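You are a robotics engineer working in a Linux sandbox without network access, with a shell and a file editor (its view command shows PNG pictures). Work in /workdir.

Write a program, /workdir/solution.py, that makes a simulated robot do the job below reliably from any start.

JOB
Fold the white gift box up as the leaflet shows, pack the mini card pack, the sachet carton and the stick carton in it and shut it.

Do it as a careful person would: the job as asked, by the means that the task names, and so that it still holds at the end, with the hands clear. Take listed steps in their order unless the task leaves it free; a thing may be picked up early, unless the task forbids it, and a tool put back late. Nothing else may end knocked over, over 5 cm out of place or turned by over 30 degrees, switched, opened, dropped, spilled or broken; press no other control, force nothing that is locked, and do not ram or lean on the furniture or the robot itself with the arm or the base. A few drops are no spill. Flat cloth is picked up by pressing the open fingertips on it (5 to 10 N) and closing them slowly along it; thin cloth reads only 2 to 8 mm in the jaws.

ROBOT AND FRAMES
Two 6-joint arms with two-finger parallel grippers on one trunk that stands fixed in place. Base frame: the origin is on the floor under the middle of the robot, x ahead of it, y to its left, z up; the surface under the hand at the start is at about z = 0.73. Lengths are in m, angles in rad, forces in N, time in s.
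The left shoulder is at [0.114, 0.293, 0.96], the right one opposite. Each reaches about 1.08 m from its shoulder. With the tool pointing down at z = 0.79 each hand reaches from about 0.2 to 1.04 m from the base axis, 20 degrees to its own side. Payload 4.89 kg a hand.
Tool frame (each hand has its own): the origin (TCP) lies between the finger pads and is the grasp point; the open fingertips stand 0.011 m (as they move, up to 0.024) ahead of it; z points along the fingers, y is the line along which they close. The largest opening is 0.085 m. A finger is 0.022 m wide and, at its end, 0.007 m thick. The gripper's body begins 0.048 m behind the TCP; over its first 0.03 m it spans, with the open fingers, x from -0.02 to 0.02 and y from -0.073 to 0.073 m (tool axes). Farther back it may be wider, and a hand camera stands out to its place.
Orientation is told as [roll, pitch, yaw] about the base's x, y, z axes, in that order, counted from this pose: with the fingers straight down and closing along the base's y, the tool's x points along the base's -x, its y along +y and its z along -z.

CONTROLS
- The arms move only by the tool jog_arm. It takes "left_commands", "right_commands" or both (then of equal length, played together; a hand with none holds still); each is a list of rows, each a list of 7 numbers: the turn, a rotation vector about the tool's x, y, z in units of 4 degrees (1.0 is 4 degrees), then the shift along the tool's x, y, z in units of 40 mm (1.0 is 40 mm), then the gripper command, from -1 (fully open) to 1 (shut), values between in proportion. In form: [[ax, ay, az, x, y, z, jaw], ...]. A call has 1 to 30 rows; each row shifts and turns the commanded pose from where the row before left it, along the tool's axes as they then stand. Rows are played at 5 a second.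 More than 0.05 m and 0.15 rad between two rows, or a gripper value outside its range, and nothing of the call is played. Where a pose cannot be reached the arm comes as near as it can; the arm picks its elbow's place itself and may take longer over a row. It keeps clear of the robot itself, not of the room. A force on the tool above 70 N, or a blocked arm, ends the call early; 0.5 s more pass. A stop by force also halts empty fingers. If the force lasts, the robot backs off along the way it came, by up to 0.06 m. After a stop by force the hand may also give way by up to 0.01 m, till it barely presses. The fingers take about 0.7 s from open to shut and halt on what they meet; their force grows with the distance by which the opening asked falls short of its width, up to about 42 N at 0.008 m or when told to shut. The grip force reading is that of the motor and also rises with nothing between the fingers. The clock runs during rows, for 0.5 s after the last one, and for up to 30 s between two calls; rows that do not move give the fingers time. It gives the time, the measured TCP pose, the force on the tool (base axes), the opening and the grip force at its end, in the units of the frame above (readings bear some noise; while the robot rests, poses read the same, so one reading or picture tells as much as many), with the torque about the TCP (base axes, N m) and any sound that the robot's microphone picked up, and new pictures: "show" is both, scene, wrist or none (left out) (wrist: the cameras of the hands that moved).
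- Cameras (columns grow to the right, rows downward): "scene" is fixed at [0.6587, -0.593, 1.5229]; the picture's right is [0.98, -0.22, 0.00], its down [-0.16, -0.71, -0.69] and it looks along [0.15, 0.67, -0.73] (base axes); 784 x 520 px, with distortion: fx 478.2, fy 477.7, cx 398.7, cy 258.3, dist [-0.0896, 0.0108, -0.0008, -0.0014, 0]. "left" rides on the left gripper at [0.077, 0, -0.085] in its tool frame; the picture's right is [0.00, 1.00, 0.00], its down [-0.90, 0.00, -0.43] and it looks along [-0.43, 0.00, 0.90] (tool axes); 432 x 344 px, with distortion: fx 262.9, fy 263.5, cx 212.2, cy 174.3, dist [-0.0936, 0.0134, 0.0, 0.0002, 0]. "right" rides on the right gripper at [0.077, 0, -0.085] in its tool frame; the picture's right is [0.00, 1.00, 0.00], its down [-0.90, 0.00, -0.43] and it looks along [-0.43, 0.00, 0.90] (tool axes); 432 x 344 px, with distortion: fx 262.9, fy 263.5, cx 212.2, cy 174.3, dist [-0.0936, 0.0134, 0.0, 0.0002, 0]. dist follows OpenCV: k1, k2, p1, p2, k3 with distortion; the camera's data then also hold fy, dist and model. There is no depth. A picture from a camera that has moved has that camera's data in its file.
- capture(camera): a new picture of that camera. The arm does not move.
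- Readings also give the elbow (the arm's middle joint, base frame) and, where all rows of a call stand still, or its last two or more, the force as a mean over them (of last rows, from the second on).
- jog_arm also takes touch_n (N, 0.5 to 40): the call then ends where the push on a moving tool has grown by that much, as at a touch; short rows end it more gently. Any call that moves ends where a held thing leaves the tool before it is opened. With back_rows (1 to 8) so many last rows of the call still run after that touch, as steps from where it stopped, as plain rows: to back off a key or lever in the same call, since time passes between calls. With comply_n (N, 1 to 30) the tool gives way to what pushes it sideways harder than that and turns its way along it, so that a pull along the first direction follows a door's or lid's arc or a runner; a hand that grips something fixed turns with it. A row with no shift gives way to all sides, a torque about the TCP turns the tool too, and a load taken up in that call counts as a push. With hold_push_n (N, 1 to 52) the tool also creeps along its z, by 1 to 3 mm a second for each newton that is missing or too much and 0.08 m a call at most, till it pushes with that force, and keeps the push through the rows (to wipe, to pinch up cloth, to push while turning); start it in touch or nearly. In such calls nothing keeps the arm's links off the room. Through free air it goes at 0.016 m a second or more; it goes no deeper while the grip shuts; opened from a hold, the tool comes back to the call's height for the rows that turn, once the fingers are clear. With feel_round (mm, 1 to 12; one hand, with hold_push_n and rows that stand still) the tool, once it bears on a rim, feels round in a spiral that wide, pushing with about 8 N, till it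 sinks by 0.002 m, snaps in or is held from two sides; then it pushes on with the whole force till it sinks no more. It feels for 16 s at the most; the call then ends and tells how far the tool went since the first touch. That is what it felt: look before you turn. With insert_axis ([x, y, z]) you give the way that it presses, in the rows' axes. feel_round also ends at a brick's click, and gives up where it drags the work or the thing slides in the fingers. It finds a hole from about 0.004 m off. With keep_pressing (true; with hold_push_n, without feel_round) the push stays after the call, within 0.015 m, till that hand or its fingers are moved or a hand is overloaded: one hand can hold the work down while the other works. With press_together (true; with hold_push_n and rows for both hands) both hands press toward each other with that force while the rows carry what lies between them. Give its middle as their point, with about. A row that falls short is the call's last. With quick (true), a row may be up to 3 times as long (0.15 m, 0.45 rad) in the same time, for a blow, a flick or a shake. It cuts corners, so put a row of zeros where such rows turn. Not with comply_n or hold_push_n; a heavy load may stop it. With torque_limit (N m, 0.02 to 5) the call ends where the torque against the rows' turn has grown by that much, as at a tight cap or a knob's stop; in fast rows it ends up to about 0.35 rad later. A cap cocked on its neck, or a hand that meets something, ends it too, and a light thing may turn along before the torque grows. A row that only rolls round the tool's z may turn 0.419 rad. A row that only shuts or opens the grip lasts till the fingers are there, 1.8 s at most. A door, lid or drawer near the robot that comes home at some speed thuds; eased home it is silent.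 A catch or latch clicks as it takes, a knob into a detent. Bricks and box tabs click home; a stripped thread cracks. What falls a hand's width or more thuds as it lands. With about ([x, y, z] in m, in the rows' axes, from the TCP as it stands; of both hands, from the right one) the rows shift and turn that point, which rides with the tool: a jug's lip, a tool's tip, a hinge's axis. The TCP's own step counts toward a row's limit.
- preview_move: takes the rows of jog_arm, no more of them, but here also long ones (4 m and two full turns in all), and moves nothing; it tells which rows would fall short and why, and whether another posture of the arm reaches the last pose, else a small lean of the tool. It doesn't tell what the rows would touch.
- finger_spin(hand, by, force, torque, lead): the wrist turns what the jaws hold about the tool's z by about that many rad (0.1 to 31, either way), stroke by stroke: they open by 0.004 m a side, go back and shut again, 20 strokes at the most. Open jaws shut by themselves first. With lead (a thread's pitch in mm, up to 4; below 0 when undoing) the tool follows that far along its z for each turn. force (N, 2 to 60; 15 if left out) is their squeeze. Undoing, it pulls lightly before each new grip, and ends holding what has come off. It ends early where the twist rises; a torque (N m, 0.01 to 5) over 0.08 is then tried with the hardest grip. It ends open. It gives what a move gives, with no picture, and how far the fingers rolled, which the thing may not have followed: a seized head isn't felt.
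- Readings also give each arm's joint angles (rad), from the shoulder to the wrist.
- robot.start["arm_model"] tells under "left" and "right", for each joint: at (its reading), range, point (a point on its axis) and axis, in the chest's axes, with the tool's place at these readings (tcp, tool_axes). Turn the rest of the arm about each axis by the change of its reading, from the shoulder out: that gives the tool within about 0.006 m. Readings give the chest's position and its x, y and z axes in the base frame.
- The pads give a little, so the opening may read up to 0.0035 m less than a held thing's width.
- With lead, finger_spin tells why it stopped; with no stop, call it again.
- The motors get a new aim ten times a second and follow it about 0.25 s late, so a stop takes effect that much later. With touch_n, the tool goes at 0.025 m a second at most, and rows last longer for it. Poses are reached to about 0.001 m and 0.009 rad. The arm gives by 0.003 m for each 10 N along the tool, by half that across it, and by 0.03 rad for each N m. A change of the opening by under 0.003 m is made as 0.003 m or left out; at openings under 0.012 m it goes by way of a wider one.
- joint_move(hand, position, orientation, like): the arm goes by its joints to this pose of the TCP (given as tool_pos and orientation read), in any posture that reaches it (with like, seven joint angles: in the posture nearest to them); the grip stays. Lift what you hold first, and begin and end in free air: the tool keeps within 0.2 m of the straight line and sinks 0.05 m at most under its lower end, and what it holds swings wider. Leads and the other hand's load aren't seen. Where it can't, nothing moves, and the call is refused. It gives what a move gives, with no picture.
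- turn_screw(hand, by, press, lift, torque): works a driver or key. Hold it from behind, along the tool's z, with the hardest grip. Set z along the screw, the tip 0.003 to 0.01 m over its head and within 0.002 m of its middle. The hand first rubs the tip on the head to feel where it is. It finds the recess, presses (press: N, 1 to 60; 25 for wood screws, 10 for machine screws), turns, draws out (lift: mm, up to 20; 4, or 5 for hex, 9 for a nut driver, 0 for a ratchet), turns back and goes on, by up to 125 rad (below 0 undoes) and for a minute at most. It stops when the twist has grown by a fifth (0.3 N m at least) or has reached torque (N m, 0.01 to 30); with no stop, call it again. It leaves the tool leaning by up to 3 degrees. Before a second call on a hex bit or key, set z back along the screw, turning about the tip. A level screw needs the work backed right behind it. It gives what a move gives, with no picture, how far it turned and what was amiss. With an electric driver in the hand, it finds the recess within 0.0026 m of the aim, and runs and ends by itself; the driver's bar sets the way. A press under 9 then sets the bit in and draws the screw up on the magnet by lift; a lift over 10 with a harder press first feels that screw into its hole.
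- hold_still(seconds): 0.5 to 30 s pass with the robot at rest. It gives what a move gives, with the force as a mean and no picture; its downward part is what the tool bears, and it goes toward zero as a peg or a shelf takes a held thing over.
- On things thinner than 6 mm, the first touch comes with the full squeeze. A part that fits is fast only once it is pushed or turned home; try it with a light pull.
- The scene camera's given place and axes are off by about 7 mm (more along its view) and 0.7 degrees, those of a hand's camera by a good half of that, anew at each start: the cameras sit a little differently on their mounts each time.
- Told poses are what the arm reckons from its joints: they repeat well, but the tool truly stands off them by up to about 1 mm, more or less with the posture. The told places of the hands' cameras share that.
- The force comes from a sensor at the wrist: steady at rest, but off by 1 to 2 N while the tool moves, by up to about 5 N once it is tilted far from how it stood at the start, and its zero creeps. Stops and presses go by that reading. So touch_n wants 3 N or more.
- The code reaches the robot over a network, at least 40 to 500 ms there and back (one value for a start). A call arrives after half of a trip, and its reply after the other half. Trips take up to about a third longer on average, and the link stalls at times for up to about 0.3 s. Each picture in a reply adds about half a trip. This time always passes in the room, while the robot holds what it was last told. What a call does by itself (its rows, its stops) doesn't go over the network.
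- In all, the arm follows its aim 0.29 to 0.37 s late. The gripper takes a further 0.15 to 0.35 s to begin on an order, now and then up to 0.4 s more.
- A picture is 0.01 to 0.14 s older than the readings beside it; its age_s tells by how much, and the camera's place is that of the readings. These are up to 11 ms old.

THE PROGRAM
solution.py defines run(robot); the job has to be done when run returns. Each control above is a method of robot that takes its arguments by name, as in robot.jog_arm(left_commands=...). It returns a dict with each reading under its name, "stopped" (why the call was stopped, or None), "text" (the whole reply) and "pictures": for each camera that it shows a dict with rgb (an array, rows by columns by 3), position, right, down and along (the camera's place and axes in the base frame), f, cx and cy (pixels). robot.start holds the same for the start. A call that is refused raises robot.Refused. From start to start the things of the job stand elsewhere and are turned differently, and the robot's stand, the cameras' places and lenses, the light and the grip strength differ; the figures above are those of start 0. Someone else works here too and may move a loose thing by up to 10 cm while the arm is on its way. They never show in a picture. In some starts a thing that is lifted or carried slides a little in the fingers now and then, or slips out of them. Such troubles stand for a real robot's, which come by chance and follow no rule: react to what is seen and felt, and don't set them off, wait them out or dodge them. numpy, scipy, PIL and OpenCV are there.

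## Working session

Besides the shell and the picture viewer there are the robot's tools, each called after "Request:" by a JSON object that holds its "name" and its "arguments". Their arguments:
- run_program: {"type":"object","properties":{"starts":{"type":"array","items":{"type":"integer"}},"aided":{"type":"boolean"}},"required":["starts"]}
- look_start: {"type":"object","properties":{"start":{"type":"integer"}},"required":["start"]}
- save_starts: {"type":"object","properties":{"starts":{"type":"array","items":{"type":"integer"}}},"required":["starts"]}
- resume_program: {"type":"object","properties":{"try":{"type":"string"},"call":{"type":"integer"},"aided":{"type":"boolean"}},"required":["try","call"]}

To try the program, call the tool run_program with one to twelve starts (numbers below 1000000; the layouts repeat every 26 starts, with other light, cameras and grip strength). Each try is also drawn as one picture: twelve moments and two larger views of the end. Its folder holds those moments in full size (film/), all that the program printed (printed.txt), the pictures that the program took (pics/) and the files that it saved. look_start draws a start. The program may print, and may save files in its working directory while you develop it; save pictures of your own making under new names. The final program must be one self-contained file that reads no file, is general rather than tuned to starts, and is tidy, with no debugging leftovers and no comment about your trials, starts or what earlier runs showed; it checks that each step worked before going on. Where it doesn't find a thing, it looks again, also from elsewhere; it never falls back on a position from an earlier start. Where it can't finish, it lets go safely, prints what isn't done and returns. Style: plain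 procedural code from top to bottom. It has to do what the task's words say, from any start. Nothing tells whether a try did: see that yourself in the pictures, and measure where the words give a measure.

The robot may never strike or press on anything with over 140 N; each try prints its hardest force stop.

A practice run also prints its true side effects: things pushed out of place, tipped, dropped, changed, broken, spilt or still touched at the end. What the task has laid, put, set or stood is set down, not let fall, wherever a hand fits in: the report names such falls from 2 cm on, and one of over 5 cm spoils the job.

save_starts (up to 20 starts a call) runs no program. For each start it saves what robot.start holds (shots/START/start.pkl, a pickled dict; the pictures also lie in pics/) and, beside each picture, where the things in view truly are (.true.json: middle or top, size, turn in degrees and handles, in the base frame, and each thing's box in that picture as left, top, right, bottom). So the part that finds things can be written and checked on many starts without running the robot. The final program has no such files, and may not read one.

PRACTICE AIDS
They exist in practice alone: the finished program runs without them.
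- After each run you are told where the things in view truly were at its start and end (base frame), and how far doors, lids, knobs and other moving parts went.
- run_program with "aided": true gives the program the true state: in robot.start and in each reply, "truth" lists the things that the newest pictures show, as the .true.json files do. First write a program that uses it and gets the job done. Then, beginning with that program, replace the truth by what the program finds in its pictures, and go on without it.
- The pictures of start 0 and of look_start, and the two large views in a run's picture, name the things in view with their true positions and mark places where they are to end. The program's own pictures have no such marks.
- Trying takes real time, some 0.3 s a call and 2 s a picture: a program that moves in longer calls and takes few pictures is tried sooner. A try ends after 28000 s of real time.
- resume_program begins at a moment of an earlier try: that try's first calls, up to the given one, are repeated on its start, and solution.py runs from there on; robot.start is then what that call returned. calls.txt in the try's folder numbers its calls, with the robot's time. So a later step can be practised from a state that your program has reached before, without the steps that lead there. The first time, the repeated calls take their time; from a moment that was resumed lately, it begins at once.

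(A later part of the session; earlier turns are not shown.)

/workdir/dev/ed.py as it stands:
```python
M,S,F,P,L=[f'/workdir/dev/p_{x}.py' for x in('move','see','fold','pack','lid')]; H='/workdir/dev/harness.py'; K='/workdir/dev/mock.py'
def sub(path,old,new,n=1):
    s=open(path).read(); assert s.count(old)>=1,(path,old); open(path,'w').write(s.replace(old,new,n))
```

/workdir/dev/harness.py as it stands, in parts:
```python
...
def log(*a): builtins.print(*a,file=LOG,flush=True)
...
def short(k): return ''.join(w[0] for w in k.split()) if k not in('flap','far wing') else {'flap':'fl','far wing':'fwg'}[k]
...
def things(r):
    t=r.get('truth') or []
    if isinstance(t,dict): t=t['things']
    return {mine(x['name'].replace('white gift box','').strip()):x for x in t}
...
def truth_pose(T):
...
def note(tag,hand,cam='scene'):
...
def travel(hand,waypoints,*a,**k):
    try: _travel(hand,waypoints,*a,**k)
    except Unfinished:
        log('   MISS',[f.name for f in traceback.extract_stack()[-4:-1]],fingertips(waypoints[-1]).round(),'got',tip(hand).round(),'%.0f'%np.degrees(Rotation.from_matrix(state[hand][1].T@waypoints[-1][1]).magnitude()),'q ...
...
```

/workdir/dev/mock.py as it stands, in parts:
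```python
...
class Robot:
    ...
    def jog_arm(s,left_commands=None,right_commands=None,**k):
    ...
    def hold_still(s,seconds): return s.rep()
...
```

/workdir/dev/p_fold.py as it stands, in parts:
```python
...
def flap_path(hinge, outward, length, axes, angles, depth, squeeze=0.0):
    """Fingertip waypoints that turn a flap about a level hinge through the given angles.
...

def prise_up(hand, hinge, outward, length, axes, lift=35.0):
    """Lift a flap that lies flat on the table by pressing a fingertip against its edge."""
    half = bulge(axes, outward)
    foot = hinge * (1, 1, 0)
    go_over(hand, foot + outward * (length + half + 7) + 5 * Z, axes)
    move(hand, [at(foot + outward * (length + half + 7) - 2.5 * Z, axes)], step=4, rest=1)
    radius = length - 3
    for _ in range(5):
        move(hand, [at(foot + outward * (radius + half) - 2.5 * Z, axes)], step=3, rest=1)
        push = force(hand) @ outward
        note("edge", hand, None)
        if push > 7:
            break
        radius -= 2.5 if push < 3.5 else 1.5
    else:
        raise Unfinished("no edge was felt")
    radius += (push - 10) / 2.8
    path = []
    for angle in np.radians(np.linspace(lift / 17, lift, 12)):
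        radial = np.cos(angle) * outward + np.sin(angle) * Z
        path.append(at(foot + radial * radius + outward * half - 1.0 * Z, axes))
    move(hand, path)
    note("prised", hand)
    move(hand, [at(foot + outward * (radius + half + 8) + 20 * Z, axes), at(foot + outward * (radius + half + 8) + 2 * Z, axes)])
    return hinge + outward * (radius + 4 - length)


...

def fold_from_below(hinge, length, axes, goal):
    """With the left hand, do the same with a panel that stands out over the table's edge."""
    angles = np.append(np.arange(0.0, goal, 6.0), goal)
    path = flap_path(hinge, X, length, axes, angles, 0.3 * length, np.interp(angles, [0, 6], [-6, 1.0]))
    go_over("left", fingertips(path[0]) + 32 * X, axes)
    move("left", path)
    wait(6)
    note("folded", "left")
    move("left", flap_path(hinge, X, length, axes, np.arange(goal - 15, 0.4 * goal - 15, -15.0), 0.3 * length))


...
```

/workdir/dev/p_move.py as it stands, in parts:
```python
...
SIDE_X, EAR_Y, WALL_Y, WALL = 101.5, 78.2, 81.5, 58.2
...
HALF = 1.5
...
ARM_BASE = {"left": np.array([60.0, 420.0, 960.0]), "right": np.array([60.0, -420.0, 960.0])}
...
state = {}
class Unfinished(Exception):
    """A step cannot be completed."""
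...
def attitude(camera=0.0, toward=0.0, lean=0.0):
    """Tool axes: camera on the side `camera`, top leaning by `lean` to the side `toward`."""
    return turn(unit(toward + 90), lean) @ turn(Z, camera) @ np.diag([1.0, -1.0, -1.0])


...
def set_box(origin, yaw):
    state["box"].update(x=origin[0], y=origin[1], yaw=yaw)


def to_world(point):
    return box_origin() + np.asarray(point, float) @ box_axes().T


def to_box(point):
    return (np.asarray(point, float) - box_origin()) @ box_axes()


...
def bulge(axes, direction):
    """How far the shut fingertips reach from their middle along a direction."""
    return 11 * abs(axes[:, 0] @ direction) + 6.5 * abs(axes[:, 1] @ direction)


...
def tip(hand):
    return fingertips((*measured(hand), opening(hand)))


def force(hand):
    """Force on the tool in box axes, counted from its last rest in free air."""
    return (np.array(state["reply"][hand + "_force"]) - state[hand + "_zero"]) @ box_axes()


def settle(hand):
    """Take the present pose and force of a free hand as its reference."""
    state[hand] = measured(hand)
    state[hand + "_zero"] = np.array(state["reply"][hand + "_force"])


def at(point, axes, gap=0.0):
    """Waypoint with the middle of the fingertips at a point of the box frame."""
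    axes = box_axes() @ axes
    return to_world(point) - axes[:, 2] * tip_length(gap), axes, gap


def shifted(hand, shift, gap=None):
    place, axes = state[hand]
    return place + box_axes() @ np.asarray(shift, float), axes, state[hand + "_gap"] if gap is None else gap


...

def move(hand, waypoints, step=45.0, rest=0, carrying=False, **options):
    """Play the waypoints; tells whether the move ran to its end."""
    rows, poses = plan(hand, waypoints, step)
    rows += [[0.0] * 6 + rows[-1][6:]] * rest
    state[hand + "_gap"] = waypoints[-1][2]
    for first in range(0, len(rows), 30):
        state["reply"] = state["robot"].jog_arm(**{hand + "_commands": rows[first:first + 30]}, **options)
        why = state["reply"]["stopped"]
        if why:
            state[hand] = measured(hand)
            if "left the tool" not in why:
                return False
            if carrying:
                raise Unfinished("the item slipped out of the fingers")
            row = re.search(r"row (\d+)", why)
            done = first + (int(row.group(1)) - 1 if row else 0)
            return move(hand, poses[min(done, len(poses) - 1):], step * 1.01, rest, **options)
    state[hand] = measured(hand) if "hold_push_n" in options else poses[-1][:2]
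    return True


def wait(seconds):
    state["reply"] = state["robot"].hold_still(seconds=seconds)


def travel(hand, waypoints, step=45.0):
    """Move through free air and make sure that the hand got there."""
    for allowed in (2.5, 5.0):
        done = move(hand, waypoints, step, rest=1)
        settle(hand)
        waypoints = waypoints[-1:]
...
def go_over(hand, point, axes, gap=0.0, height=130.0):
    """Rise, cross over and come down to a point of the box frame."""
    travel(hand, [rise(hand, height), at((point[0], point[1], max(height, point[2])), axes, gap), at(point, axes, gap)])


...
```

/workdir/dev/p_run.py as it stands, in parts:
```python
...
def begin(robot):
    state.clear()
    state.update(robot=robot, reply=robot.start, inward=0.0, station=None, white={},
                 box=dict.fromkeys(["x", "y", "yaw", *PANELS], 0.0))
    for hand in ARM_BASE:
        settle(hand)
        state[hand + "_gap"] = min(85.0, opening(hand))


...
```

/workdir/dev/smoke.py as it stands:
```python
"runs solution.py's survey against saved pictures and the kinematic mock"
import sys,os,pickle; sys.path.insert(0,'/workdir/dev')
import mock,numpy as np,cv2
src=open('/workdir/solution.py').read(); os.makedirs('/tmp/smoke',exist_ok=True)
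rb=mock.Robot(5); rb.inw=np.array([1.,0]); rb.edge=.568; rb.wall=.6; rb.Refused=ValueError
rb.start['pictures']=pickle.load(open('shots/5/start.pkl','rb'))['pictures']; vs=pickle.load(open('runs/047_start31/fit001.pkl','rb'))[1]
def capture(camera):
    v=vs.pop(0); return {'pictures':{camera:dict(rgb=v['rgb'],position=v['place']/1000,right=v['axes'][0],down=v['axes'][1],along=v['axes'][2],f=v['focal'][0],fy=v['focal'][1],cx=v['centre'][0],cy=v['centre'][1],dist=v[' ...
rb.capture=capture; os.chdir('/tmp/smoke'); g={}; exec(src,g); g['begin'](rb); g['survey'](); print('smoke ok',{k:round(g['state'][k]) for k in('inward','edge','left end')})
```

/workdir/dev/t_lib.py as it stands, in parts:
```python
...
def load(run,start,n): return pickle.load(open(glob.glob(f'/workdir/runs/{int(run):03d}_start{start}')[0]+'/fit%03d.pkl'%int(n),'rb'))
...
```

Request:
{"name": "resume_program", "arguments": {"try": "051_start66", "call": 22, "aided": true}}

```text
start 66: the program ran to its end; ended at 78 s after 23 calls; force stops 0; side effects: gift box is still touched; gift box left side is still touched; picture: runs/054_start66/film.png
truly, at the start (base frame, m): white gift box middle [0.734, 0.149, 0.731], turned -169.0 degrees; mini card pack middle [0.688, 0.512, 0.742], turned -163.0 degrees; white gift box inside top [0.735, 0.148, 0.733], turned -169.0 degrees; sachet carton middle [0.711, 0.435, 0.742], turned -164.0 degrees; stick carton middle [0.669, 0.576, 0.742], turned -162.0 degrees; gift tray middle [0.692, 0.5, 0.736], turned -163.0 degrees; white gift box right side middle [0.606, 0.124, 0.731], turned to 0.0 degrees (shut 90.0, open 0.0); white gift box right back ear middle [0.628, 0.018, 0.731], turned to 0.0 degrees (shut 90.0, open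 0.0); white gift box right front ear middle [0.585, 0.229, 0.731], turned to -0.0 degrees (shut 90.0, open 0.0); white gift box right lid wing middle [0.66, -0.089, 0.731], turned to 0.0 degrees (shut 90.0, open 0.0); white gift box inner wall middle [0.7, 0.321, 0.731], turned to -0.0 degrees (shut 90.0, open 0.0); white gift box wall top middle [0.706, 0.29, 0.731], turned to -0.0 degrees (shut 90.0, open 0.0); white gift box back wall middle [0.756, 0.041, 0.731], turned to -0.0 degrees (shut 90.0, open 0.0); white gift box front wall middle [0.713, 0.258, 0.731], turned to -0.0 degrees (shut 90.0, open 0.0); white gift box lid middle [0.777, -0.063, 0.731], turned to 0.0 degrees (shut 90.0, open 0.0)
truly, at the end (base frame, m): white gift box middle [0.662, -0.105, 0.731], turned -160.0 degrees; mini card pack middle [0.688, 0.512, 0.742], turned -163.0 degrees; white gift box inside top [0.662, -0.107, 0.733], turned -160.0 degrees; sachet carton middle [0.711, 0.435, 0.742], turned -164.0 degrees; stick carton middle [0.669, 0.576, 0.742], turned -162.0 degrees; white gift box left side middle [0.784, -0.06, 0.735], turned to 6.9 degrees (shut 90.0, open 0.0); white gift box front wall middle [0.623, -0.001, 0.731], turned to 0.0 degrees (shut 90.0, open 0.0); white gift box wall top middle [0.612, 0.029, 0.732], turned to 0.0 degrees (shut 90.0, open 0.0); white gift box left back ear middle [0.821, -0.161, 0.735], turned to 0.2 degrees (shut 90.0, open 0.0); white gift box right front ear middle [0.502, -0.049, 0.732], turned to -0.0 degrees (shut 90.0, open 0.0); white gift box right side middle [0.539, -0.15, 0.732], turned to 0.2 degrees (shut 90.0, open 0.0); white gift box inner wall middle [0.601, 0.059, 0.732], turned to 0.0 degrees (shut 90.0, open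 0.0); white gift box left front ear middle [0.746, 0.041, 0.735], turned to 0.2 degrees (shut 90.0, open 0.0); white gift box back wall middle [0.7, -0.209, 0.732], turned to 0.0 degrees (shut 90.0, open 0.0); white gift box right back ear middle [0.577, -0.251, 0.732], turned to 0.2 degrees (shut 90.0, open 0.0); white gift box lid middle [0.737, -0.308, 0.732], turned to -0.0 degrees (shut 90.0, open 0.0)
truly, parts that move: white gift box right side turns from 90 (shut) to 0 (open) degrees: 0 at the start, 0 to 0.2 on the way, 0.2 at the end; white gift box right back ear turns from 90 (shut) to 0 (open) degrees: 0 at the start, 0 to 0.2 on the way, 0.2 at the end; white gift box right front ear turns from 90 (shut) to 0 (open) degrees: -0 at the start, -0 to -0 on the way, -0 at the end; white gift box right lid wing turns from 90 (shut) to 0 (open) degrees: 0 at the start, 0 to 0.3 on the way, 0.3 at the end; white gift box inner wall turns from 90 (shut) to 0 (open) degrees: -0 at the start, -0 to -0 on the way, 0 at the end; white gift box wall top turns from 90 (shut) to 0 (open) degrees: -0 at the start, -0 to -0 on the way, 0 at the end; white gift box back wall turns from 90 (shut) to 0 (open) degrees: -0 at the start, -0 to -0 on the way, 0 at the end; white gift box front wall turns from 90 (shut) to 0 (open) degrees: -0 at the start, -0 to -0 on the way, 0 at the end
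```

```bash
cd /workdir; dev/last 1 . 300
```

```text
#### runs/054_start66
== probe t57 05:56:24 cpu0
start [-174.6 15.5 129.9] F [0 0 0] 
down [-173.8 15 0.1] F [2 -0 4] 
edge [-166.5 14.9 0.2] F [-6 -1 2] 
edge [-165.9 15.2 0.2] F [-9 -1 2] 
lift [-165.2 15.5 4.2] F [-10 1 -2] fs:4
lift [-164.3 16.2 9.6] F [-9 2 -2] fs:10
lift [-162.6 16.8 15.3] F [-9 2 -2] fs:16
lift [-160.7 16.4 21] F [-8 2 -1] fs:22
lift [-158.6 16.7 25.9] F [-10 3 0] fs:27
lift [-155.4 16.6 31.6] F [-9 3 0] fs:33
back [-170.6 15.2 3.1] F [-1 -0 1] fs:7
DONE t78 05:56:38
```

```bash
cd /workdir
python - <<'E'
exec(open('/workdir/dev/ed.py').read())
sub(M,'''def wait(seconds):
    state["reply"] = state["robot"].hold_still(seconds=seconds)
''','''def wait(seconds):
    take_reply(state["robot"].hold_still(seconds=seconds))


def push(hand, waypoints, limit, step=45.0, rest=0):
    """Move against the card, and stop where it resists more than a crease does."""
    if not move(hand, waypoints, step, rest, touch_n=limit):
        raise Unfinished(f"the card jammed against the {hand} hand")
''')
sub(M,'''        state["reply"] = state["robot"].jog_arm(**{hand + "_commands": rows[first:first + 30]}, **options)
''','''        take_reply(state["robot"].jog_arm(**{hand + "_commands": rows[first:first + 30]}, **options))
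''')
sub(M,'''def move(hand, waypoints,''','''def take_reply(reply):
    state["reply"] = reply
    state["clicks"] += sum(line.count("click") for line in reply["text"].splitlines() if line.startswith("heard"))


def move(hand, waypoints,''')
sub('/workdir/dev/p_run.py','station=None, white={},','station=None, white={}, clicks=0,')
s=open(F).read()
a=s.index('def prise_up'); b=s.index('def fold_from_below')
s=s[:a]+'''def prise_up(hinge, outward, length, axes):
    """Lift a flap that lies flat on the table by pressing a fingertip against its edge; gives the hinge as felt."""
    foot = hinge * (1, 1, 0) + outward * bulge(axes, outward)
    go_over("right", foot + outward * (length + 7) + 5 * Z, axes)
    move("right", [at(foot + outward * (length + 7) - 2.5 * Z, axes)], step=4, rest=1)
    radius = length - 3
    for _ in range(5):
        move("right", [at(foot + outward * radius - 2.5 * Z, axes)], step=3, rest=1)
        pressure = force("right") @ outward
        note("edge", "right", None)
        if pressure > 7:
            break
        radius -= 2.5 if pressure < 3.5 else 1.5
    else:
        raise Unfinished("no edge was felt")
    radius += (pressure - 10) / 2.8
    hinge = hinge + outward * (radius + 4 - length)
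    arc = [at(foot + radius * (np.cos(angle) * outward + np.sin(angle) * Z) - Z, axes) for angle in np.linspace(0.035, 0.61, 12)]
    back = [at(foot + outward * (radius + 8) + height * Z, axes) for height in (20, 1)]
    move("right", arc + back)
    note("prised", "right")
    move("right", flap_path(hinge, outward, length, axes, np.arange(8.0, 51.0, 6.0), 7.5, 2.5) + back)
    note("bitten", "right")
    return hinge


def fold_from_table(name, hinge, outward, length, axes, goal):
    """With the right hand, prise a panel off the table, fold it past its place and hold it till the crease has set."""
    angles = np.append(np.arange(20.0, goal, 6.0), goal)
    depth = np.interp(angles, [45, 85, 130], [0.22 * length, 0.28 * length, 0.34 * length])
    if state["box"][name] < 15:
        hinge = prise_up(hinge, outward, length, axes)
    else:
        go_over("right", hinge + (length + 18) * outward + 4 * Z, axes)
    push("right", flap_path(hinge, outward, length, axes, angles, depth, np.interp(angles, [30, 60], [2.5, 1.0])), 30)
    wait(6)
    note("folded", "right")
    move("right", flap_path(hinge, outward, length, axes, np.arange(goal - 15, 0.4 * goal - 15, -15.0), 0.3 * length))


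'''+s[b:]
open(F,'w').write(s)
E
grep -n "heard" -r runs/050_start66/log.txt runs/051_start66/log.txt | cat -A | head -3
cat > dev/extra.py <<'E'
def show(tag,cam='right',hand='right'):
    r=state['robot'].capture(camera=cam); T=things(r); p=truth_pose(T)
    log(tag,tip(hand).round(1),'F',force(hand).round(),' '.join(short(k)+':%.0f'%v['now'] for k,v in T.items() if 'now' in v and abs(v['now'])>.9))
def push(hand,path,limit,step=45.,rest=0):
    for i in range(0,len(path),2):
        ok=move(hand,path[i:i+2],step,touch_n=limit); show('p')
def probe():
    for h in ARM_BASE: settle(h); state[h+'_gap']=0.
    state['box'].update(BOX); set_box(to_world(0.85*(tip('left')-(35,-45,0))),state['box']['yaw'])
    fold_from_table("far side", np.array([-SIDE_X, 15, HALF]), -X, WALL, attitude(90, 0, 2), 157); show('end'); log(state['reply']['text'])
E
python - <<'E'
import pickle
a=pickle.load(open('/workdir/runs/051_start66/fit003.pkl','rb')); m=a[4]
open('/workdir/dev/extra.py','a').write('BOX=%r\n'%{k:float(m[k]) for k in('x','y','yaw')})
E
dev/mk probe 51 survey s=66; python dev/smoke.py
```

```text
runs/051_start66/log.txt:26:    heard: click, click$
resume 051_start66 ['8', '20.0', 's', 'hold_still']
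smoke ok {'inward': 0, 'edge': 569, 'left end': 594}
```

Request:
{"name": "resume_program", "arguments": {"try": "051_start66", "call": 22, "aided": true}}

```text
start 66: the program ran to its end; ended at 103 s after 36 calls; force stops 0; side effects: gift box is still touched; picture: runs/055_start66/film.png
truly, at the start (base frame, m): white gift box middle [0.734, 0.149, 0.731], turned -169.0 degrees; mini card pack middle [0.688, 0.512, 0.742], turned -163.0 degrees; white gift box inside top [0.735, 0.148, 0.733], turned -169.0 degrees; sachet carton middle [0.711, 0.435, 0.742], turned -164.0 degrees; stick carton middle [0.669, 0.576, 0.742], turned -162.0 degrees; gift tray middle [0.692, 0.5, 0.736], turned -163.0 degrees; white gift box right side middle [0.606, 0.124, 0.731], turned to 0.0 degrees (shut 90.0, open 0.0); white gift box right back ear middle [0.628, 0.018, 0.731], turned to 0.0 degrees (shut 90.0, open 0.0); white gift box right front ear middle [0.585, 0.229, 0.731], turned to -0.0 degrees (shut 90.0, open 0.0); white gift box right lid wing middle [0.66, -0.089, 0.731], turned to 0.0 degrees (shut 90.0, open 0.0); white gift box inner wall middle [0.7, 0.321, 0.731], turned to -0.0 degrees (shut 90.0, open 0.0); white gift box wall top middle [0.706, 0.29, 0.731], turned to -0.0 degrees (shut 90.0, open 0.0); white gift box back wall middle [0.756, 0.041, 0.731], turned to -0.0 degrees (shut 90.0, open 0.0); white gift box front wall middle [0.713, 0.258, 0.731], turned to -0.0 degrees (shut 90.0, open 0.0); white gift box lid middle [0.777, -0.063, 0.731], turned to 0.0 degrees (shut 90.0, open 0.0)
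truly, at the end (base frame, m): white gift box middle [0.661, -0.106, 0.731], turned -160.0 degrees; mini card pack middle [0.688, 0.512, 0.742], turned -163.0 degrees; white gift box inside top [0.661, -0.108, 0.733], turned -160.0 degrees; sachet carton middle [0.711, 0.435, 0.742], turned -164.0 degrees; stick carton middle [0.669, 0.576, 0.742], turned -162.0 degrees; white gift box left side middle [0.758, -0.071, 0.761], turned to 87.2 degrees (shut 90.0, open 0.0); white gift box front wall middle [0.623, -0.002, 0.731], turned to 0.0 degrees (shut 90.0, open 0.0); white gift box wall top middle [0.612, 0.029, 0.732], turned to -0.0 degrees (shut 90.0, open 0.0); white gift box left back ear middle [0.8, -0.17, 0.76], turned to -13.6 degrees (shut 90.0, open 0.0); white gift box right front ear middle [0.502, -0.049, 0.732], turned to -0.0 degrees (shut 90.0, open 0.0); white gift box right side middle [0.538, -0.15, 0.732], turned to 0.2 degrees (shut 90.0, open 0.0); white gift box left front ear middle [0.728, 0.032, 0.76], turned to -13.6 degrees (shut 90.0, open 0.0); white gift box inner wall middle [0.602, 0.059, 0.732], turned to 0.0 degrees (shut 90.0, open 0.0); white gift box back wall middle [0.698, -0.21, 0.732], turned to 0.0 degrees (shut 90.0, open 0.0); white gift box right back ear middle [0.574, -0.251, 0.732], turned to 0.2 degrees (shut 90.0, open 0.0); white gift box left lid wing middle [0.847, -0.273, 0.732], turned to 0.3 degrees (shut 90.0, open 0.0)
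truly, parts that move: white gift box right side turns from 90 (shut) to 0 (open) degrees: 0 at the start, 0 to 0.2 on the way, 0.2 at the end; white gift box right back ear turns from 90 (shut) to 0 (open) degrees: 0 at the start, 0 to 0.2 on the way, 0.2 at the end; white gift box right front ear turns from 90 (shut) to 0 (open) degrees: -0 at the start, -0 to -0 on the way, -0 at the end; white gift box right lid wing turns from 90 (shut) to 0 (open) degrees: 0 at the start, 0 to 0 on the way, 0 at the end; white gift box inner wall turns from 90 (shut) to 0 (open) degrees: -0 at the start, -0 to -0 on the way, 0 at the end; white gift box wall top turns from 90 (shut) to 0 (open) degrees: -0 at the start, -0 to -0 on the way, -0 at the end; white gift box back wall turns from 90 (shut) to 0 (open) degrees: -0 at the start, -0 to 0.1 on the way, 0 at the end; white gift box front wall turns from 90 (shut) to 0 (open) degrees: -0 at the start, -0 to -0 on the way, 0 at the end
```

```bash
cd /workdir; dev/last 1 . 200 | head -26
```

```text
#### runs/055_start66
== probe t57 05:57:35 cpu0
edge r t63 [-166 15 0] e [-2.9 -0.2 2.7] F [-7 0 2] w0.0 
prised r t67 [-170 15 1] e [-0.2 -0.1 0.4] F [1 0 1] w0.0 fs:4
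bitten r t71 [-171 15 1] e [-0.6 0.4 0.2] F [-2 1 2] w0.0 fs:5
p [-165.1 16.7 17.4] F [-18 2 5] fs:22
p [-159.2 16.7 27.8] F [-15 3 6] fs:34
p [-151 16.5 37.5] F [-14 3 9] fs:46
p [-141.3 16.1 44.8] F [-12 2 13] fs:59
p [-129.7 16.1 50.4] F [-9 1 16] fs:71
p [-116.6 16 53.2] F [-5 1 19] fs:85
p [-105.6 15.7 53.3] F [-1 0 21] fs:95
p [-95.7 15.6 51.9] F [3 1 22] fs:105
p [-85.7 15.3 48.2] F [8 1 23] fs:116
p [-78.9 14.9 32.9] F [-1 -0 2] fs:133
p [-74.8 15 28.8] F [-7 -0 6] fs:140 fbe:-10 ffe:-10
p [-71.8 15.2 25.1] F [-10 -0 11] fs:146 fbe:-25 ffe:-25
folded r t98 [-71 15 23] e [-2.9 0.1 3.9] F [-8 -0 9] w0.0 fs:148 fbe:-30 ffe:-30
end [-145.5 14.7 28.7] F [-0 0 -0] fs:87 fbe:-14 ffe:-14
time: 100.8
left_tool_pos: [0.6041, -0.0645, 0.7587]
left_orientation: [0.004, 0.592, 2.161]
left_force: [-7.2, -1.7, 24.3]
left_still pressing with: 22
left_torque: [0.16, -0.04, 0.08]
left_grip_width: 0.0
```

```bash
cd /workdir; cat > dev/extra.py <<'E'
def show(tag,cam='right',hand='right'):
    r=state['robot'].capture(camera=cam); T=things(r); p=truth_pose(T)
    log(tag,tip(hand).round(1),'F',force(hand).round(),' '.join(short(k)+':%.0f'%v['now'] for k,v in T.items() if 'now' in v and abs(v['now'])>.9))
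def steps(tag,path,n=2,**k):
    for i in range(0,len(path),n): move('right',path[i:i+n],**k); show(tag)
def probe():
    for h in ARM_BASE: settle(h); state[h+'_gap']=0.
    state['box'].update(BOX); set_box(to_world(0.85*(tip('left')-(35,-45,0))),state['box']['yaw'])
    hand='right'; axes=attitude(90,0,2); hinge=np.array([-SIDE_X,15,HALF]); outward=-X; length=WALL; goal=157
    foot = hinge * (1, 1, 0) + outward * bulge(axes, outward)
    go_over("right", foot + outward * (length + 7) + 5 * Z, axes)
    move("right", [at(foot + outward * (length + 7) - 2.5 * Z, axes)], step=4, rest=1)
    radius = length - 3
    for _ in range(5):
        move("right", [at(foot + outward * radius - 2.5 * Z, axes)], step=3, rest=1)
        pressure = force("right") @ outward
        if pressure > 7: break
        radius -= 2.5 if pressure < 3.5 else 1.5
    radius += (pressure - 10) / 2.8
    hinge = hinge + outward * (radius + 4 - length); log('radius',radius)
    arc = [at(foot + radius * (np.cos(angle) * outward + np.sin(angle) * Z) - Z, axes) for angle in np.linspace(0.035, 0.61, 12)]
    steps('arc',arc,12)
    steps('back',[shifted('right',outward*k) for k in (4,8,12,16,20)]+[at(foot + outward * (radius + 8) + height * Z, axes) for height in (20, 1)],1)
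    steps('bite',flap_path(hinge, outward, length, axes, np.arange(8.0, 51.0, 6.0), 7.5, 2.5))
    steps('back',[shifted('right',outward*k) for k in (5,10,15,20,28)]+[at(foot + outward * (radius + 8) + height * Z, axes) for height in (20, 1)],1)
E
python - <<'E'
import pickle
a=pickle.load(open('/workdir/runs/051_start66/fit003.pkl','rb')); m=a[4]
open('/workdir/dev/extra.py','a').write('BOX=%r\n'%{k:float(m[k]) for k in('x','y','yaw')})
E
dev/mk probe 51 survey s=66; python dev/smoke.py
```

```text
resume 051_start66 ['8', '20.0', 's', 'hold_still']
smoke ok {'inward': 0, 'edge': 569, 'left end': 594}
```

Request:
{"name": "resume_program", "arguments": {"try": "051_start66", "call": 22, "aided": true}}

```text
start 66: the program ran to its end; ended at 96 s after 42 calls; force stops 0; side effects: gift box is still touched; picture: runs/056_start66/film.png
truly, at the start (base frame, m): white gift box middle [0.734, 0.149, 0.731], turned -169.0 degrees; mini card pack middle [0.688, 0.512, 0.742], turned -163.0 degrees; white gift box inside top [0.735, 0.148, 0.733], turned -169.0 degrees; sachet carton middle [0.711, 0.435, 0.742], turned -164.0 degrees; stick carton middle [0.669, 0.576, 0.742], turned -162.0 degrees; gift tray middle [0.692, 0.5, 0.736], turned -163.0 degrees; white gift box right side middle [0.606, 0.124, 0.731], turned to 0.0 degrees (shut 90.0, open 0.0); white gift box right back ear middle [0.628, 0.018, 0.731], turned to 0.0 degrees (shut 90.0, open 0.0); white gift box right front ear middle [0.585, 0.229, 0.731], turned to -0.0 degrees (shut 90.0, open 0.0); white gift box right lid wing middle [0.66, -0.089, 0.731], turned to 0.0 degrees (shut 90.0, open 0.0); white gift box inner wall middle [0.7, 0.321, 0.731], turned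 to -0.0 degrees (shut 90.0, open 0.0); white gift box wall top middle [0.706, 0.29, 0.731], turned to -0.0 degrees (shut 90.0, open 0.0); white gift box back wall middle [0.756, 0.041, 0.731], turned to -0.0 degrees (shut 90.0, open 0.0); white gift box front wall middle [0.713, 0.258, 0.731], turned to -0.0 degrees (shut 90.0, open 0.0); white gift box lid middle [0.777, -0.063, 0.731], turned to 0.0 degrees (shut 90.0, open 0.0)
truly, at the end (base frame, m): white gift box middle [0.661, -0.106, 0.731], turned -160.0 degrees; mini card pack middle [0.688, 0.512, 0.742], turned -163.0 degrees; white gift box inside top [0.662, -0.107, 0.733], turned -160.0 degrees; sachet carton middle [0.711, 0.435, 0.742], turned -164.0 degrees; stick carton middle [0.669, 0.576, 0.742], turned -162.0 degrees; white gift box left side middle [0.782, -0.062, 0.743], turned to 22.9 degrees (shut 90.0, open 0.0); white gift box front wall middle [0.624, -0.002, 0.731], turned to 0.0 degrees (shut 90.0, open 0.0); white gift box wall top middle [0.613, 0.029, 0.732], turned to -0.0 degrees (shut 90.0, open 0.0); white gift box left back ear middle [0.818, -0.163, 0.743], turned to 0.2 degrees (shut 90.0, open 0.0); white gift box right front ear middle [0.502, -0.049, 0.732], turned to -0.0 degrees (shut 90.0, open 0.0); white gift box right side middle [0.538, -0.15, 0.732], turned to 0.2 degrees (shut 90.0, open 0.0); white gift box left front ear middle [0.745, 0.039, 0.743], turned to 0.2 degrees (shut 90.0, open 0.0); white gift box inner wall middle [0.602, 0.059, 0.732], turned to 0.0 degrees (shut 90.0, open 0.0); white gift box back wall middle [0.699, -0.21, 0.732], turned to 0.0 degrees (shut 90.0, open 0.0); white gift box right back ear middle [0.575, -0.251, 0.732], turned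 to 0.2 degrees (shut 90.0, open 0.0); white gift box lid middle [0.735, -0.309, 0.732], turned to -0.0 degrees (shut 90.0, open 0.0)
truly, parts that move: white gift box right side turns from 90 (shut) to 0 (open) degrees: 0 at the start, 0 to 0.2 on the way, 0.2 at the end; white gift box right back ear turns from 90 (shut) to 0 (open) degrees: 0 at the start, 0 to 0.2 on the way, 0.2 at the end; white gift box right front ear turns from 90 (shut) to 0 (open) degrees: -0 at the start, -0 to -0 on the way, -0 at the end; white gift box right lid wing turns from 90 (shut) to 0 (open) degrees: 0 at the start, 0 to 0 on the way, 0 at the end; white gift box inner wall turns from 90 (shut) to 0 (open) degrees: -0 at the start, -0 to -0 on the way, 0 at the end; white gift box wall top turns from 90 (shut) to 0 (open) degrees: -0 at the start, -0 to -0 on the way, -0 at the end; white gift box back wall turns from 90 (shut) to 0 (open) degrees: -0 at the start, -0 to -0 on the way, 0 at the end; white gift box front wall turns from 90 (shut) to 0 (open) degrees: -0 at the start, -0 to -0 on the way, 0 at the end
```

```bash
cd /workdir; dev/last 1 . 200 | head -26
```

```text
#### runs/056_start66
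== probe t57 05:58:45 cpu0
radius 54.30339633455768
arc [-155.4 16.2 31.8] F [-10 2 1] fs:34
back [-156 14.5 29.6] F [-0 -0 0] fs:12
back [-160.4 14.3 30.7] F [0 -0 -0] fs:12
back [-164 14.9 29.7] F [0 0 -0] fs:12
back [-168.2 14.5 30.7] F [0 0 0] fs:12
back [-172.2 15.1 30.5] F [0 0 -0] fs:12
back [-170.2 14.4 20.4] F [-0 0 0] fs:12
back [-171.3 14.2 2.3] F [-3 0 2] fs:6
bite [-167.8 15.9 10.7] F [-15 2 3] fs:15
bite [-163.4 15.9 21.8] F [-12 2 3] fs:27
bite [-156.6 16 32] F [-12 2 4] fs:39
bite [-147.1 15.9 41.3] F [-8 2 5] fs:52
back [-150.7 15.1 38.4] F [-4 0 1] fs:46
back [-153.7 14.4 38.2] F [0 0 -0] fs:23
back [-158.9 14.7 38.1] F [0 0 0] fs:23
back [-164.2 14.9 37.5] F [0 -0 -0] fs:23
back [-171.5 14.8 38.1] F [0 -0 -0] fs:23
back [-170.1 14.4 20.3] F [-0 0 0] fs:23
back [-169.9 14.5 1.4] F [-1 0 0] fs:23
DONE t95 05:59:08
```

```bash
cd /workdir; cat > dev/extra.py <<'E'
def show(tag,cam='right',hand='right'):
    r=state['robot'].capture(camera=cam); T=things(r); p=truth_pose(T)
    log(tag,tip(hand).round(1),'F',force(hand).round(1),' '.join(short(k)+':%.1f'%v['now'] for k,v in T.items() if 'now' in v and abs(v['now'])>.9),p and to_box(p[0]).round(1))
def probe():
    for h in ARM_BASE: settle(h); state[h+'_gap']=0.
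    state['box'].update(BOX); set_box(to_world(0.85*(tip('left')-(35,-45,0))),state['box']['yaw'])
    axes=attitude(90,0,0)
    for z in (20,17,14,10,6,2):
        travel('right',[at((-174,15,tip('right')[2]),axes),at((-174,15,z),axes)])
        for x in np.arange(-170,-158,1.5):
            move('right',[at((x,15,z),axes)],rest=1)
            if force('right')[0]<-2.5: break
        show('z%d x%.1f'%(z,x))
E
python - <<'E'
import pickle
a=pickle.load(open('/workdir/runs/051_start66/fit003.pkl','rb')); m=a[4]
open('/workdir/dev/extra.py','a').write('BOX=%r\n'%{k:float(m[k]) for k in('x','y','yaw')})
E
dev/mk probe 51 survey s=66; python dev/smoke.py; tail -3 runs/056_start66/calls.txt
```

```text
resume 051_start66 ['8', '20.0', 's', 'hold_still']
smoke ok {'inward': 0, 'edge': 569, 'left end': 594}
62 93.8 s jog_arm
63 94.1 s capture
64 95.4 s hold_still
```

Request:
{"name": "resume_program", "arguments": {"try": "056_start66", "call": 64, "aided": true}}

```text
start 66: the program ran to its end; ended at 142 s after 39 calls; force stops 0; side effects: gift box is still touched; gift box left side is still touched; picture: runs/057_start66/film.png
truly, at the start (base frame, m): white gift box middle [0.734, 0.149, 0.731], turned -169.0 degrees; mini card pack middle [0.688, 0.512, 0.742], turned -163.0 degrees; white gift box inside top [0.735, 0.148, 0.733], turned -169.0 degrees; sachet carton middle [0.711, 0.435, 0.742], turned -164.0 degrees; stick carton middle [0.669, 0.576, 0.742], turned -162.0 degrees; gift tray middle [0.692, 0.5, 0.736], turned -163.0 degrees; white gift box right side middle [0.606, 0.124, 0.731], turned to 0.0 degrees (shut 90.0, open 0.0); white gift box right back ear middle [0.628, 0.018, 0.731], turned to 0.0 degrees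 (shut 90.0, open 0.0); white gift box right front ear middle [0.585, 0.229, 0.731], turned to -0.0 degrees (shut 90.0, open 0.0); white gift box right lid wing middle [0.66, -0.089, 0.731], turned to 0.0 degrees (shut 90.0, open 0.0); white gift box inner wall middle [0.7, 0.321, 0.731], turned to -0.0 degrees (shut 90.0, open 0.0); white gift box wall top middle [0.706, 0.29, 0.731], turned to -0.0 degrees (shut 90.0, open 0.0); white gift box back wall middle [0.756, 0.041, 0.731], turned to -0.0 degrees (shut 90.0, open 0.0); white gift box front wall middle [0.713, 0.258, 0.731], turned to -0.0 degrees (shut 90.0, open 0.0); white gift box lid middle [0.777, -0.063, 0.731], turned to 0.0 degrees (shut 90.0, open 0.0)
truly, at the end (base frame, m): white gift box middle [0.662, -0.106, 0.731], turned -160.0 degrees; mini card pack middle [0.688, 0.512, 0.742], turned -163.0 degrees; white gift box inside top [0.663, -0.108, 0.733], turned -160.0 degrees; sachet carton middle [0.711, 0.435, 0.742], turned -164.0 degrees; stick carton middle [0.669, 0.576, 0.742], turned -162.0 degrees; white gift box left side middle [0.782, -0.063, 0.744], turned to 24.9 degrees (shut 90.0, open 0.0); white gift box front wall middle [0.625, -0.002, 0.731], turned to 0.0 degrees (shut 90.0, open 0.0); white gift box wall top middle [0.614, 0.029, 0.732], turned to -0.0 degrees (shut 90.0, open 0.0); white gift box left back ear middle [0.819, -0.164, 0.744], turned to 0.2 degrees (shut 90.0, open 0.0); white gift box right front ear middle [0.503, -0.049, 0.732], turned to -0.0 degrees (shut 90.0, open 0.0); white gift box right side middle [0.539, -0.15, 0.732], turned to 0.2 degrees (shut 90.0, open 0.0); white gift box left front ear middle [0.746, 0.038, 0.744], turned to 0.2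 degrees (shut 90.0, open 0.0); white gift box inner wall middle [0.603, 0.058, 0.732], turned to 0.0 degrees (shut 90.0, open 0.0); white gift box back wall middle [0.699, -0.21, 0.732], turned to 0.0 degrees (shut 90.0, open 0.0); white gift box right back ear middle [0.576, -0.252, 0.732], turned to 0.1 degrees (shut 90.0, open 0.0); white gift box lid middle [0.735, -0.31, 0.732], turned to -0.0 degrees (shut 90.0, open 0.0)
truly, parts that move: white gift box right side turns from 90 (shut) to 0 (open) degrees: 0 at the start, 0 to 0.2 on the way, 0.2 at the end; white gift box right back ear turns from 90 (shut) to 0 (open) degrees: 0 at the start, 0 to 0.2 on the way, 0.1 at the end; white gift box right front ear turns from 90 (shut) to 0 (open) degrees: -0 at the start, -0 to -0 on the way, -0 at the end; white gift box right lid wing turns from 90 (shut) to 0 (open) degrees: 0 at the start, 0 to 0 on the way, 0 at the end; white gift box inner wall turns from 90 (shut) to 0 (open) degrees: -0 at the start, -0 to -0 on the way, 0 at the end; white gift box wall top turns from 90 (shut) to 0 (open) degrees: -0 at the start, -0 to -0 on the way, -0 at the end; white gift box back wall turns from 90 (shut) to 0 (open) degrees: -0 at the start, -0 to -0 on the way, 0 at the end; white gift box front wall turns from 90 (shut) to 0 (open) degrees: -0 at the start, -0 to -0 on the way, 0 at the end
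```

```bash
cd /workdir; dev/last 1 . 200 | head -26
```

```text
#### runs/057_start66
== probe t95 06:00:14 cpu0
z20 x-159.5 [-160.9 14.4 20.7] F [-4.2 -1.3 1.3] fs:23.9 [-0.6 1 0]
z17 x-164.0 [-165.8 14.5 18.5] F [-5.3 -0.4 1] fs:23.8 [-0.6 1 0]
z14 x-165.5 [-167.1 14.7 15.2] F [-4.7 -0.8 1.4] fs:24.2 [-0.7 1.1 0]
z10 x-167.0 [-168 15.4 10.9] F [-4.4 -0.4 0.5] fs:24.5 [-0.7 1.1 0]
z6 x-167.0 [-167.8 14.5 6.8] F [-3.7 -1 1.1] fs:24.5 [-0.7 1.1 0]
z2 x-167.0 [-167.9 14.5 2.9] F [-2.8 1.6 0.1] fs:24.9 [-0.8 1.4 0]
DONE t142 06:00:38
```

```bash
cd /workdir
python - <<'E'
exec(open('/workdir/dev/ed.py').read())
s=open(F).read()
a=s.index('    hinge = hinge + outward * (radius + 4 - length)'); b=s.index('def fold_from_below')
s=s[:a]+'''    arc = [radius * (np.cos(angle) * outward + np.sin(angle) * Z) - (1 + 3 * angle ** 2) * Z for angle in np.linspace(0.035, 0.87, 17)]
    move("right", [at(foot + point, axes) for point in arc])
    note("prised", "right")
    move("right", [at(foot + outward * (radius + 15) + height * Z, axes) for height in (arc[-1][2], 4)])
    return hinge + outward * (radius + 4 - length)


def fold_from_table(name, hinge, outward, length, axes, goal):
    """With the right hand, prise a panel off the table, fold it past its place and hold it till the crease has set."""
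    angles = np.append(np.arange(20.0, goal, 6.0), goal)
    depth = np.interp(angles, [45, 85, 130], [0.25 * length, 0.28 * length, 0.34 * length])
    # The edge bears on the finger's shank, which is thicker than its tip.
    squeeze = np.interp(angles, [30, 60, 90, 138], [-3.0, -4.5, -4.5, 1.0])
    if state["box"][name] < 18:
        hinge = prise_up(hinge, outward, length, axes)
    else:
        go_over("right", hinge + (length + 22) * outward + 4 * Z, axes)
    push("right", flap_path(hinge, outward, length, axes, angles, depth, squeeze), 30)
    wait(6)
    note("folded", "right")
    move("right", flap_path(hinge, outward, length, axes, np.arange(goal - 15, 0.4 * goal - 15, -15.0), 0.3 * length))


'''+s[b:]
open(F,'w').write(s)
E
cat > dev/extra.py <<'E'
def show(tag,cam='right',hand='right'):
    r=state['robot'].capture(camera=cam); T=things(r); p=truth_pose(T)
    log(tag,tip(hand).round(1),'F',force(hand).round(),' '.join(short(k)+':%.0f'%v['now'] for k,v in T.items() if 'now' in v and abs(v['now'])>.9))
def push(hand,path,limit,step=45.,rest=0):
    show('p0')
    for i in range(0,len(path),2):
        ok=move(hand,path[i:i+2],step,touch_n=limit); show('p')
def probe():
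    for h in ARM_BASE: settle(h); state[h+'_gap']=0.
    state['box'].update(BOX); set_box(to_world(0.85*(tip('left')-(35,-45,0))),state['box']['yaw'])
    fold_from_table("far side", np.array([-SIDE_X, 15, HALF]), -X, WALL, attitude(90, 0, 2), 157); show('end')
E
python - <<'E'
import pickle
a=pickle.load(open('/workdir/runs/051_start66/fit003.pkl','rb')); m=a[4]
open('/workdir/dev/extra.py','a').write('BOX=%r\n'%{k:float(m[k]) for k in('x','y','yaw')})
E
dev/mk probe 51 survey s=66; python dev/smoke.py
```

```text
resume 051_start66 ['8', '20.0', 's', 'hold_still']
smoke ok {'inward': 0, 'edge': 569, 'left end': 594}
```

Request:
{"name": "resume_program", "arguments": {"try": "051_start66", "call": 22, "aided": true}}

```text
start 66: the program ran to its end; ended at 100 s after 36 calls; force stops 0; side effects: gift box is still touched; picture: runs/058_start66/film.png
truly, at the start (base frame, m): white gift box middle [0.734, 0.149, 0.731], turned -169.0 degrees; mini card pack middle [0.688, 0.512, 0.742], turned -163.0 degrees; white gift box inside top [0.735, 0.148, 0.733], turned -169.0 degrees; sachet carton middle [0.711, 0.435, 0.742], turned -164.0 degrees; stick carton middle [0.669, 0.576, 0.742], turned -162.0 degrees; gift tray middle [0.692, 0.5, 0.736], turned -163.0 degrees; white gift box right side middle [0.606, 0.124, 0.731], turned to 0.0 degrees (shut 90.0, open 0.0); white gift box right back ear middle [0.628, 0.018, 0.731], turned to 0.0 degrees (shut 90.0, open 0.0); white gift box right front ear middle [0.585, 0.229, 0.731], turned to -0.0 degrees (shut 90.0, open 0.0); white gift box right lid wing middle [0.66, -0.089, 0.731], turned to 0.0 degrees (shut 90.0, open 0.0); white gift box inner wall middle [0.7, 0.321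, 0.731], turned to -0.0 degrees (shut 90.0, open 0.0); white gift box wall top middle [0.706, 0.29, 0.731], turned to -0.0 degrees (shut 90.0, open 0.0); white gift box back wall middle [0.756, 0.041, 0.731], turned to -0.0 degrees (shut 90.0, open 0.0); white gift box front wall middle [0.713, 0.258, 0.731], turned to -0.0 degrees (shut 90.0, open 0.0); white gift box lid middle [0.777, -0.063, 0.731], turned to 0.0 degrees (shut 90.0, open 0.0)
truly, at the end (base frame, m): white gift box middle [0.662, -0.105, 0.731], turned -160.0 degrees; mini card pack middle [0.688, 0.512, 0.742], turned -163.0 degrees; white gift box inside top [0.663, -0.107, 0.733], turned -160.0 degrees; sachet carton middle [0.711, 0.435, 0.742], turned -164.0 degrees; stick carton middle [0.669, 0.576, 0.742], turned -162.0 degrees; white gift box left side middle [0.759, -0.069, 0.761], turned to 87.1 degrees (shut 90.0, open 0.0); white gift box front wall middle [0.624, -0.001, 0.731], turned to 0.0 degrees (shut 90.0, open 0.0); white gift box wall top middle [0.612, 0.029, 0.732], turned to -0.0 degrees (shut 90.0, open 0.0); white gift box left back ear middle [0.802, -0.167, 0.76], turned to -12.7 degrees (shut 90.0, open 0.0); white gift box right front ear middle [0.502, -0.05, 0.732], turned to -0.0 degrees (shut 90.0, open 0.0); white gift box right side middle [0.539, -0.151, 0.732], turned to 0.2 degrees (shut 90.0, open 0.0); white gift box inner wall middle [0.601, 0.059, 0.732], turned to 0.0 degrees (shut 90.0, open 0.0); white gift box left front ear middle [0.727, 0.033, 0.76], turned to -12.7 degrees (shut 90.0, open 0.0); white gift box back wall middle [0.7, -0.209, 0.732], turned to 0.0 degrees (shut 90.0, open 0.0); white gift box right back ear middle [0.577, -0.251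, 0.732], turned to 0.2 degrees (shut 90.0, open 0.0); white gift box left lid wing middle [0.85, -0.27, 0.732], turned to 0.3 degrees (shut 90.0, open 0.0)
truly, parts that move: white gift box right side turns from 90 (shut) to 0 (open) degrees: 0 at the start, 0 to 0.2 on the way, 0.2 at the end; white gift box right back ear turns from 90 (shut) to 0 (open) degrees: 0 at the start, 0 to 0.2 on the way, 0.2 at the end; white gift box right front ear turns from 90 (shut) to 0 (open) degrees: -0 at the start, -0 to -0 on the way, -0 at the end; white gift box right lid wing turns from 90 (shut) to 0 (open) degrees: 0 at the start, 0 to 0 on the way, 0 at the end; white gift box inner wall turns from 90 (shut) to 0 (open) degrees: -0 at the start, -0 to -0 on the way, 0 at the end; white gift box wall top turns from 90 (shut) to 0 (open) degrees: -0 at the start, -0 to -0 on the way, -0 at the end; white gift box back wall turns from 90 (shut) to 0 (open) degrees: -0 at the start, -0 to -0 on the way, 0 at the end; white gift box front wall turns from 90 (shut) to 0 (open) degrees: -0 at the start, -0 to -0 on the way, 0 at the end
```

```bash
cd /workdir; dev/last 1 . 200 | head -26
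```

```text
#### runs/058_start66
== probe t57 06:01:31 cpu0
edge r t63 [-166 16 0] e [-2.9 0.6 2.7] F [-7 0 2] w0.0 
prised r t67 [-147 17 42] e [-3.9 1.7 3.6] F [-10 1 4] w0.0 fs:47
p0 [-177.2 15.7 4.3] F [1 0 0] fs:19
p [-166.9 15.4 13.2] F [-7 -1 1] fs:29
p [-160.3 15.7 23.3] F [-5 0 1] fs:40
p [-152.7 15.8 31.1] F [-5 -0 -1] fs:51
p [-142.8 15.7 37.8] F [-4 -0 -1] fs:63
p [-132.1 15.7 42.6] F [-4 -1 1] fs:75
p [-120 15.5 44.6] F [-3 -1 1] fs:87
p [-108.5 15.6 43.7] F [-3 -1 0] fs:99
p [-98.7 15.5 42.8] F [-3 -1 -0] fs:109
p [-88.5 15.6 39.5] F [-3 -0 -0] fs:121
p [-80.6 15.6 33.9] F [-3 0 1] fs:132
p [-75.3 15.4 29.6] F [-8 0 4] fs:140 fbe:-10 ffe:-10
p [-72.3 15.6 25.8] F [-9 0 10] fs:146 fbe:-25 ffe:-25
folded r t96 [-71 16 25] e [-3.8 0.7 5] F [-7 0 9] w0.0 fs:147 fbe:-28 ffe:-28
end [-146.2 15.2 29.2] F [0 -0 0] fs:87 fbe:-13 ffe:-13
DONE t100 06:01:57
```

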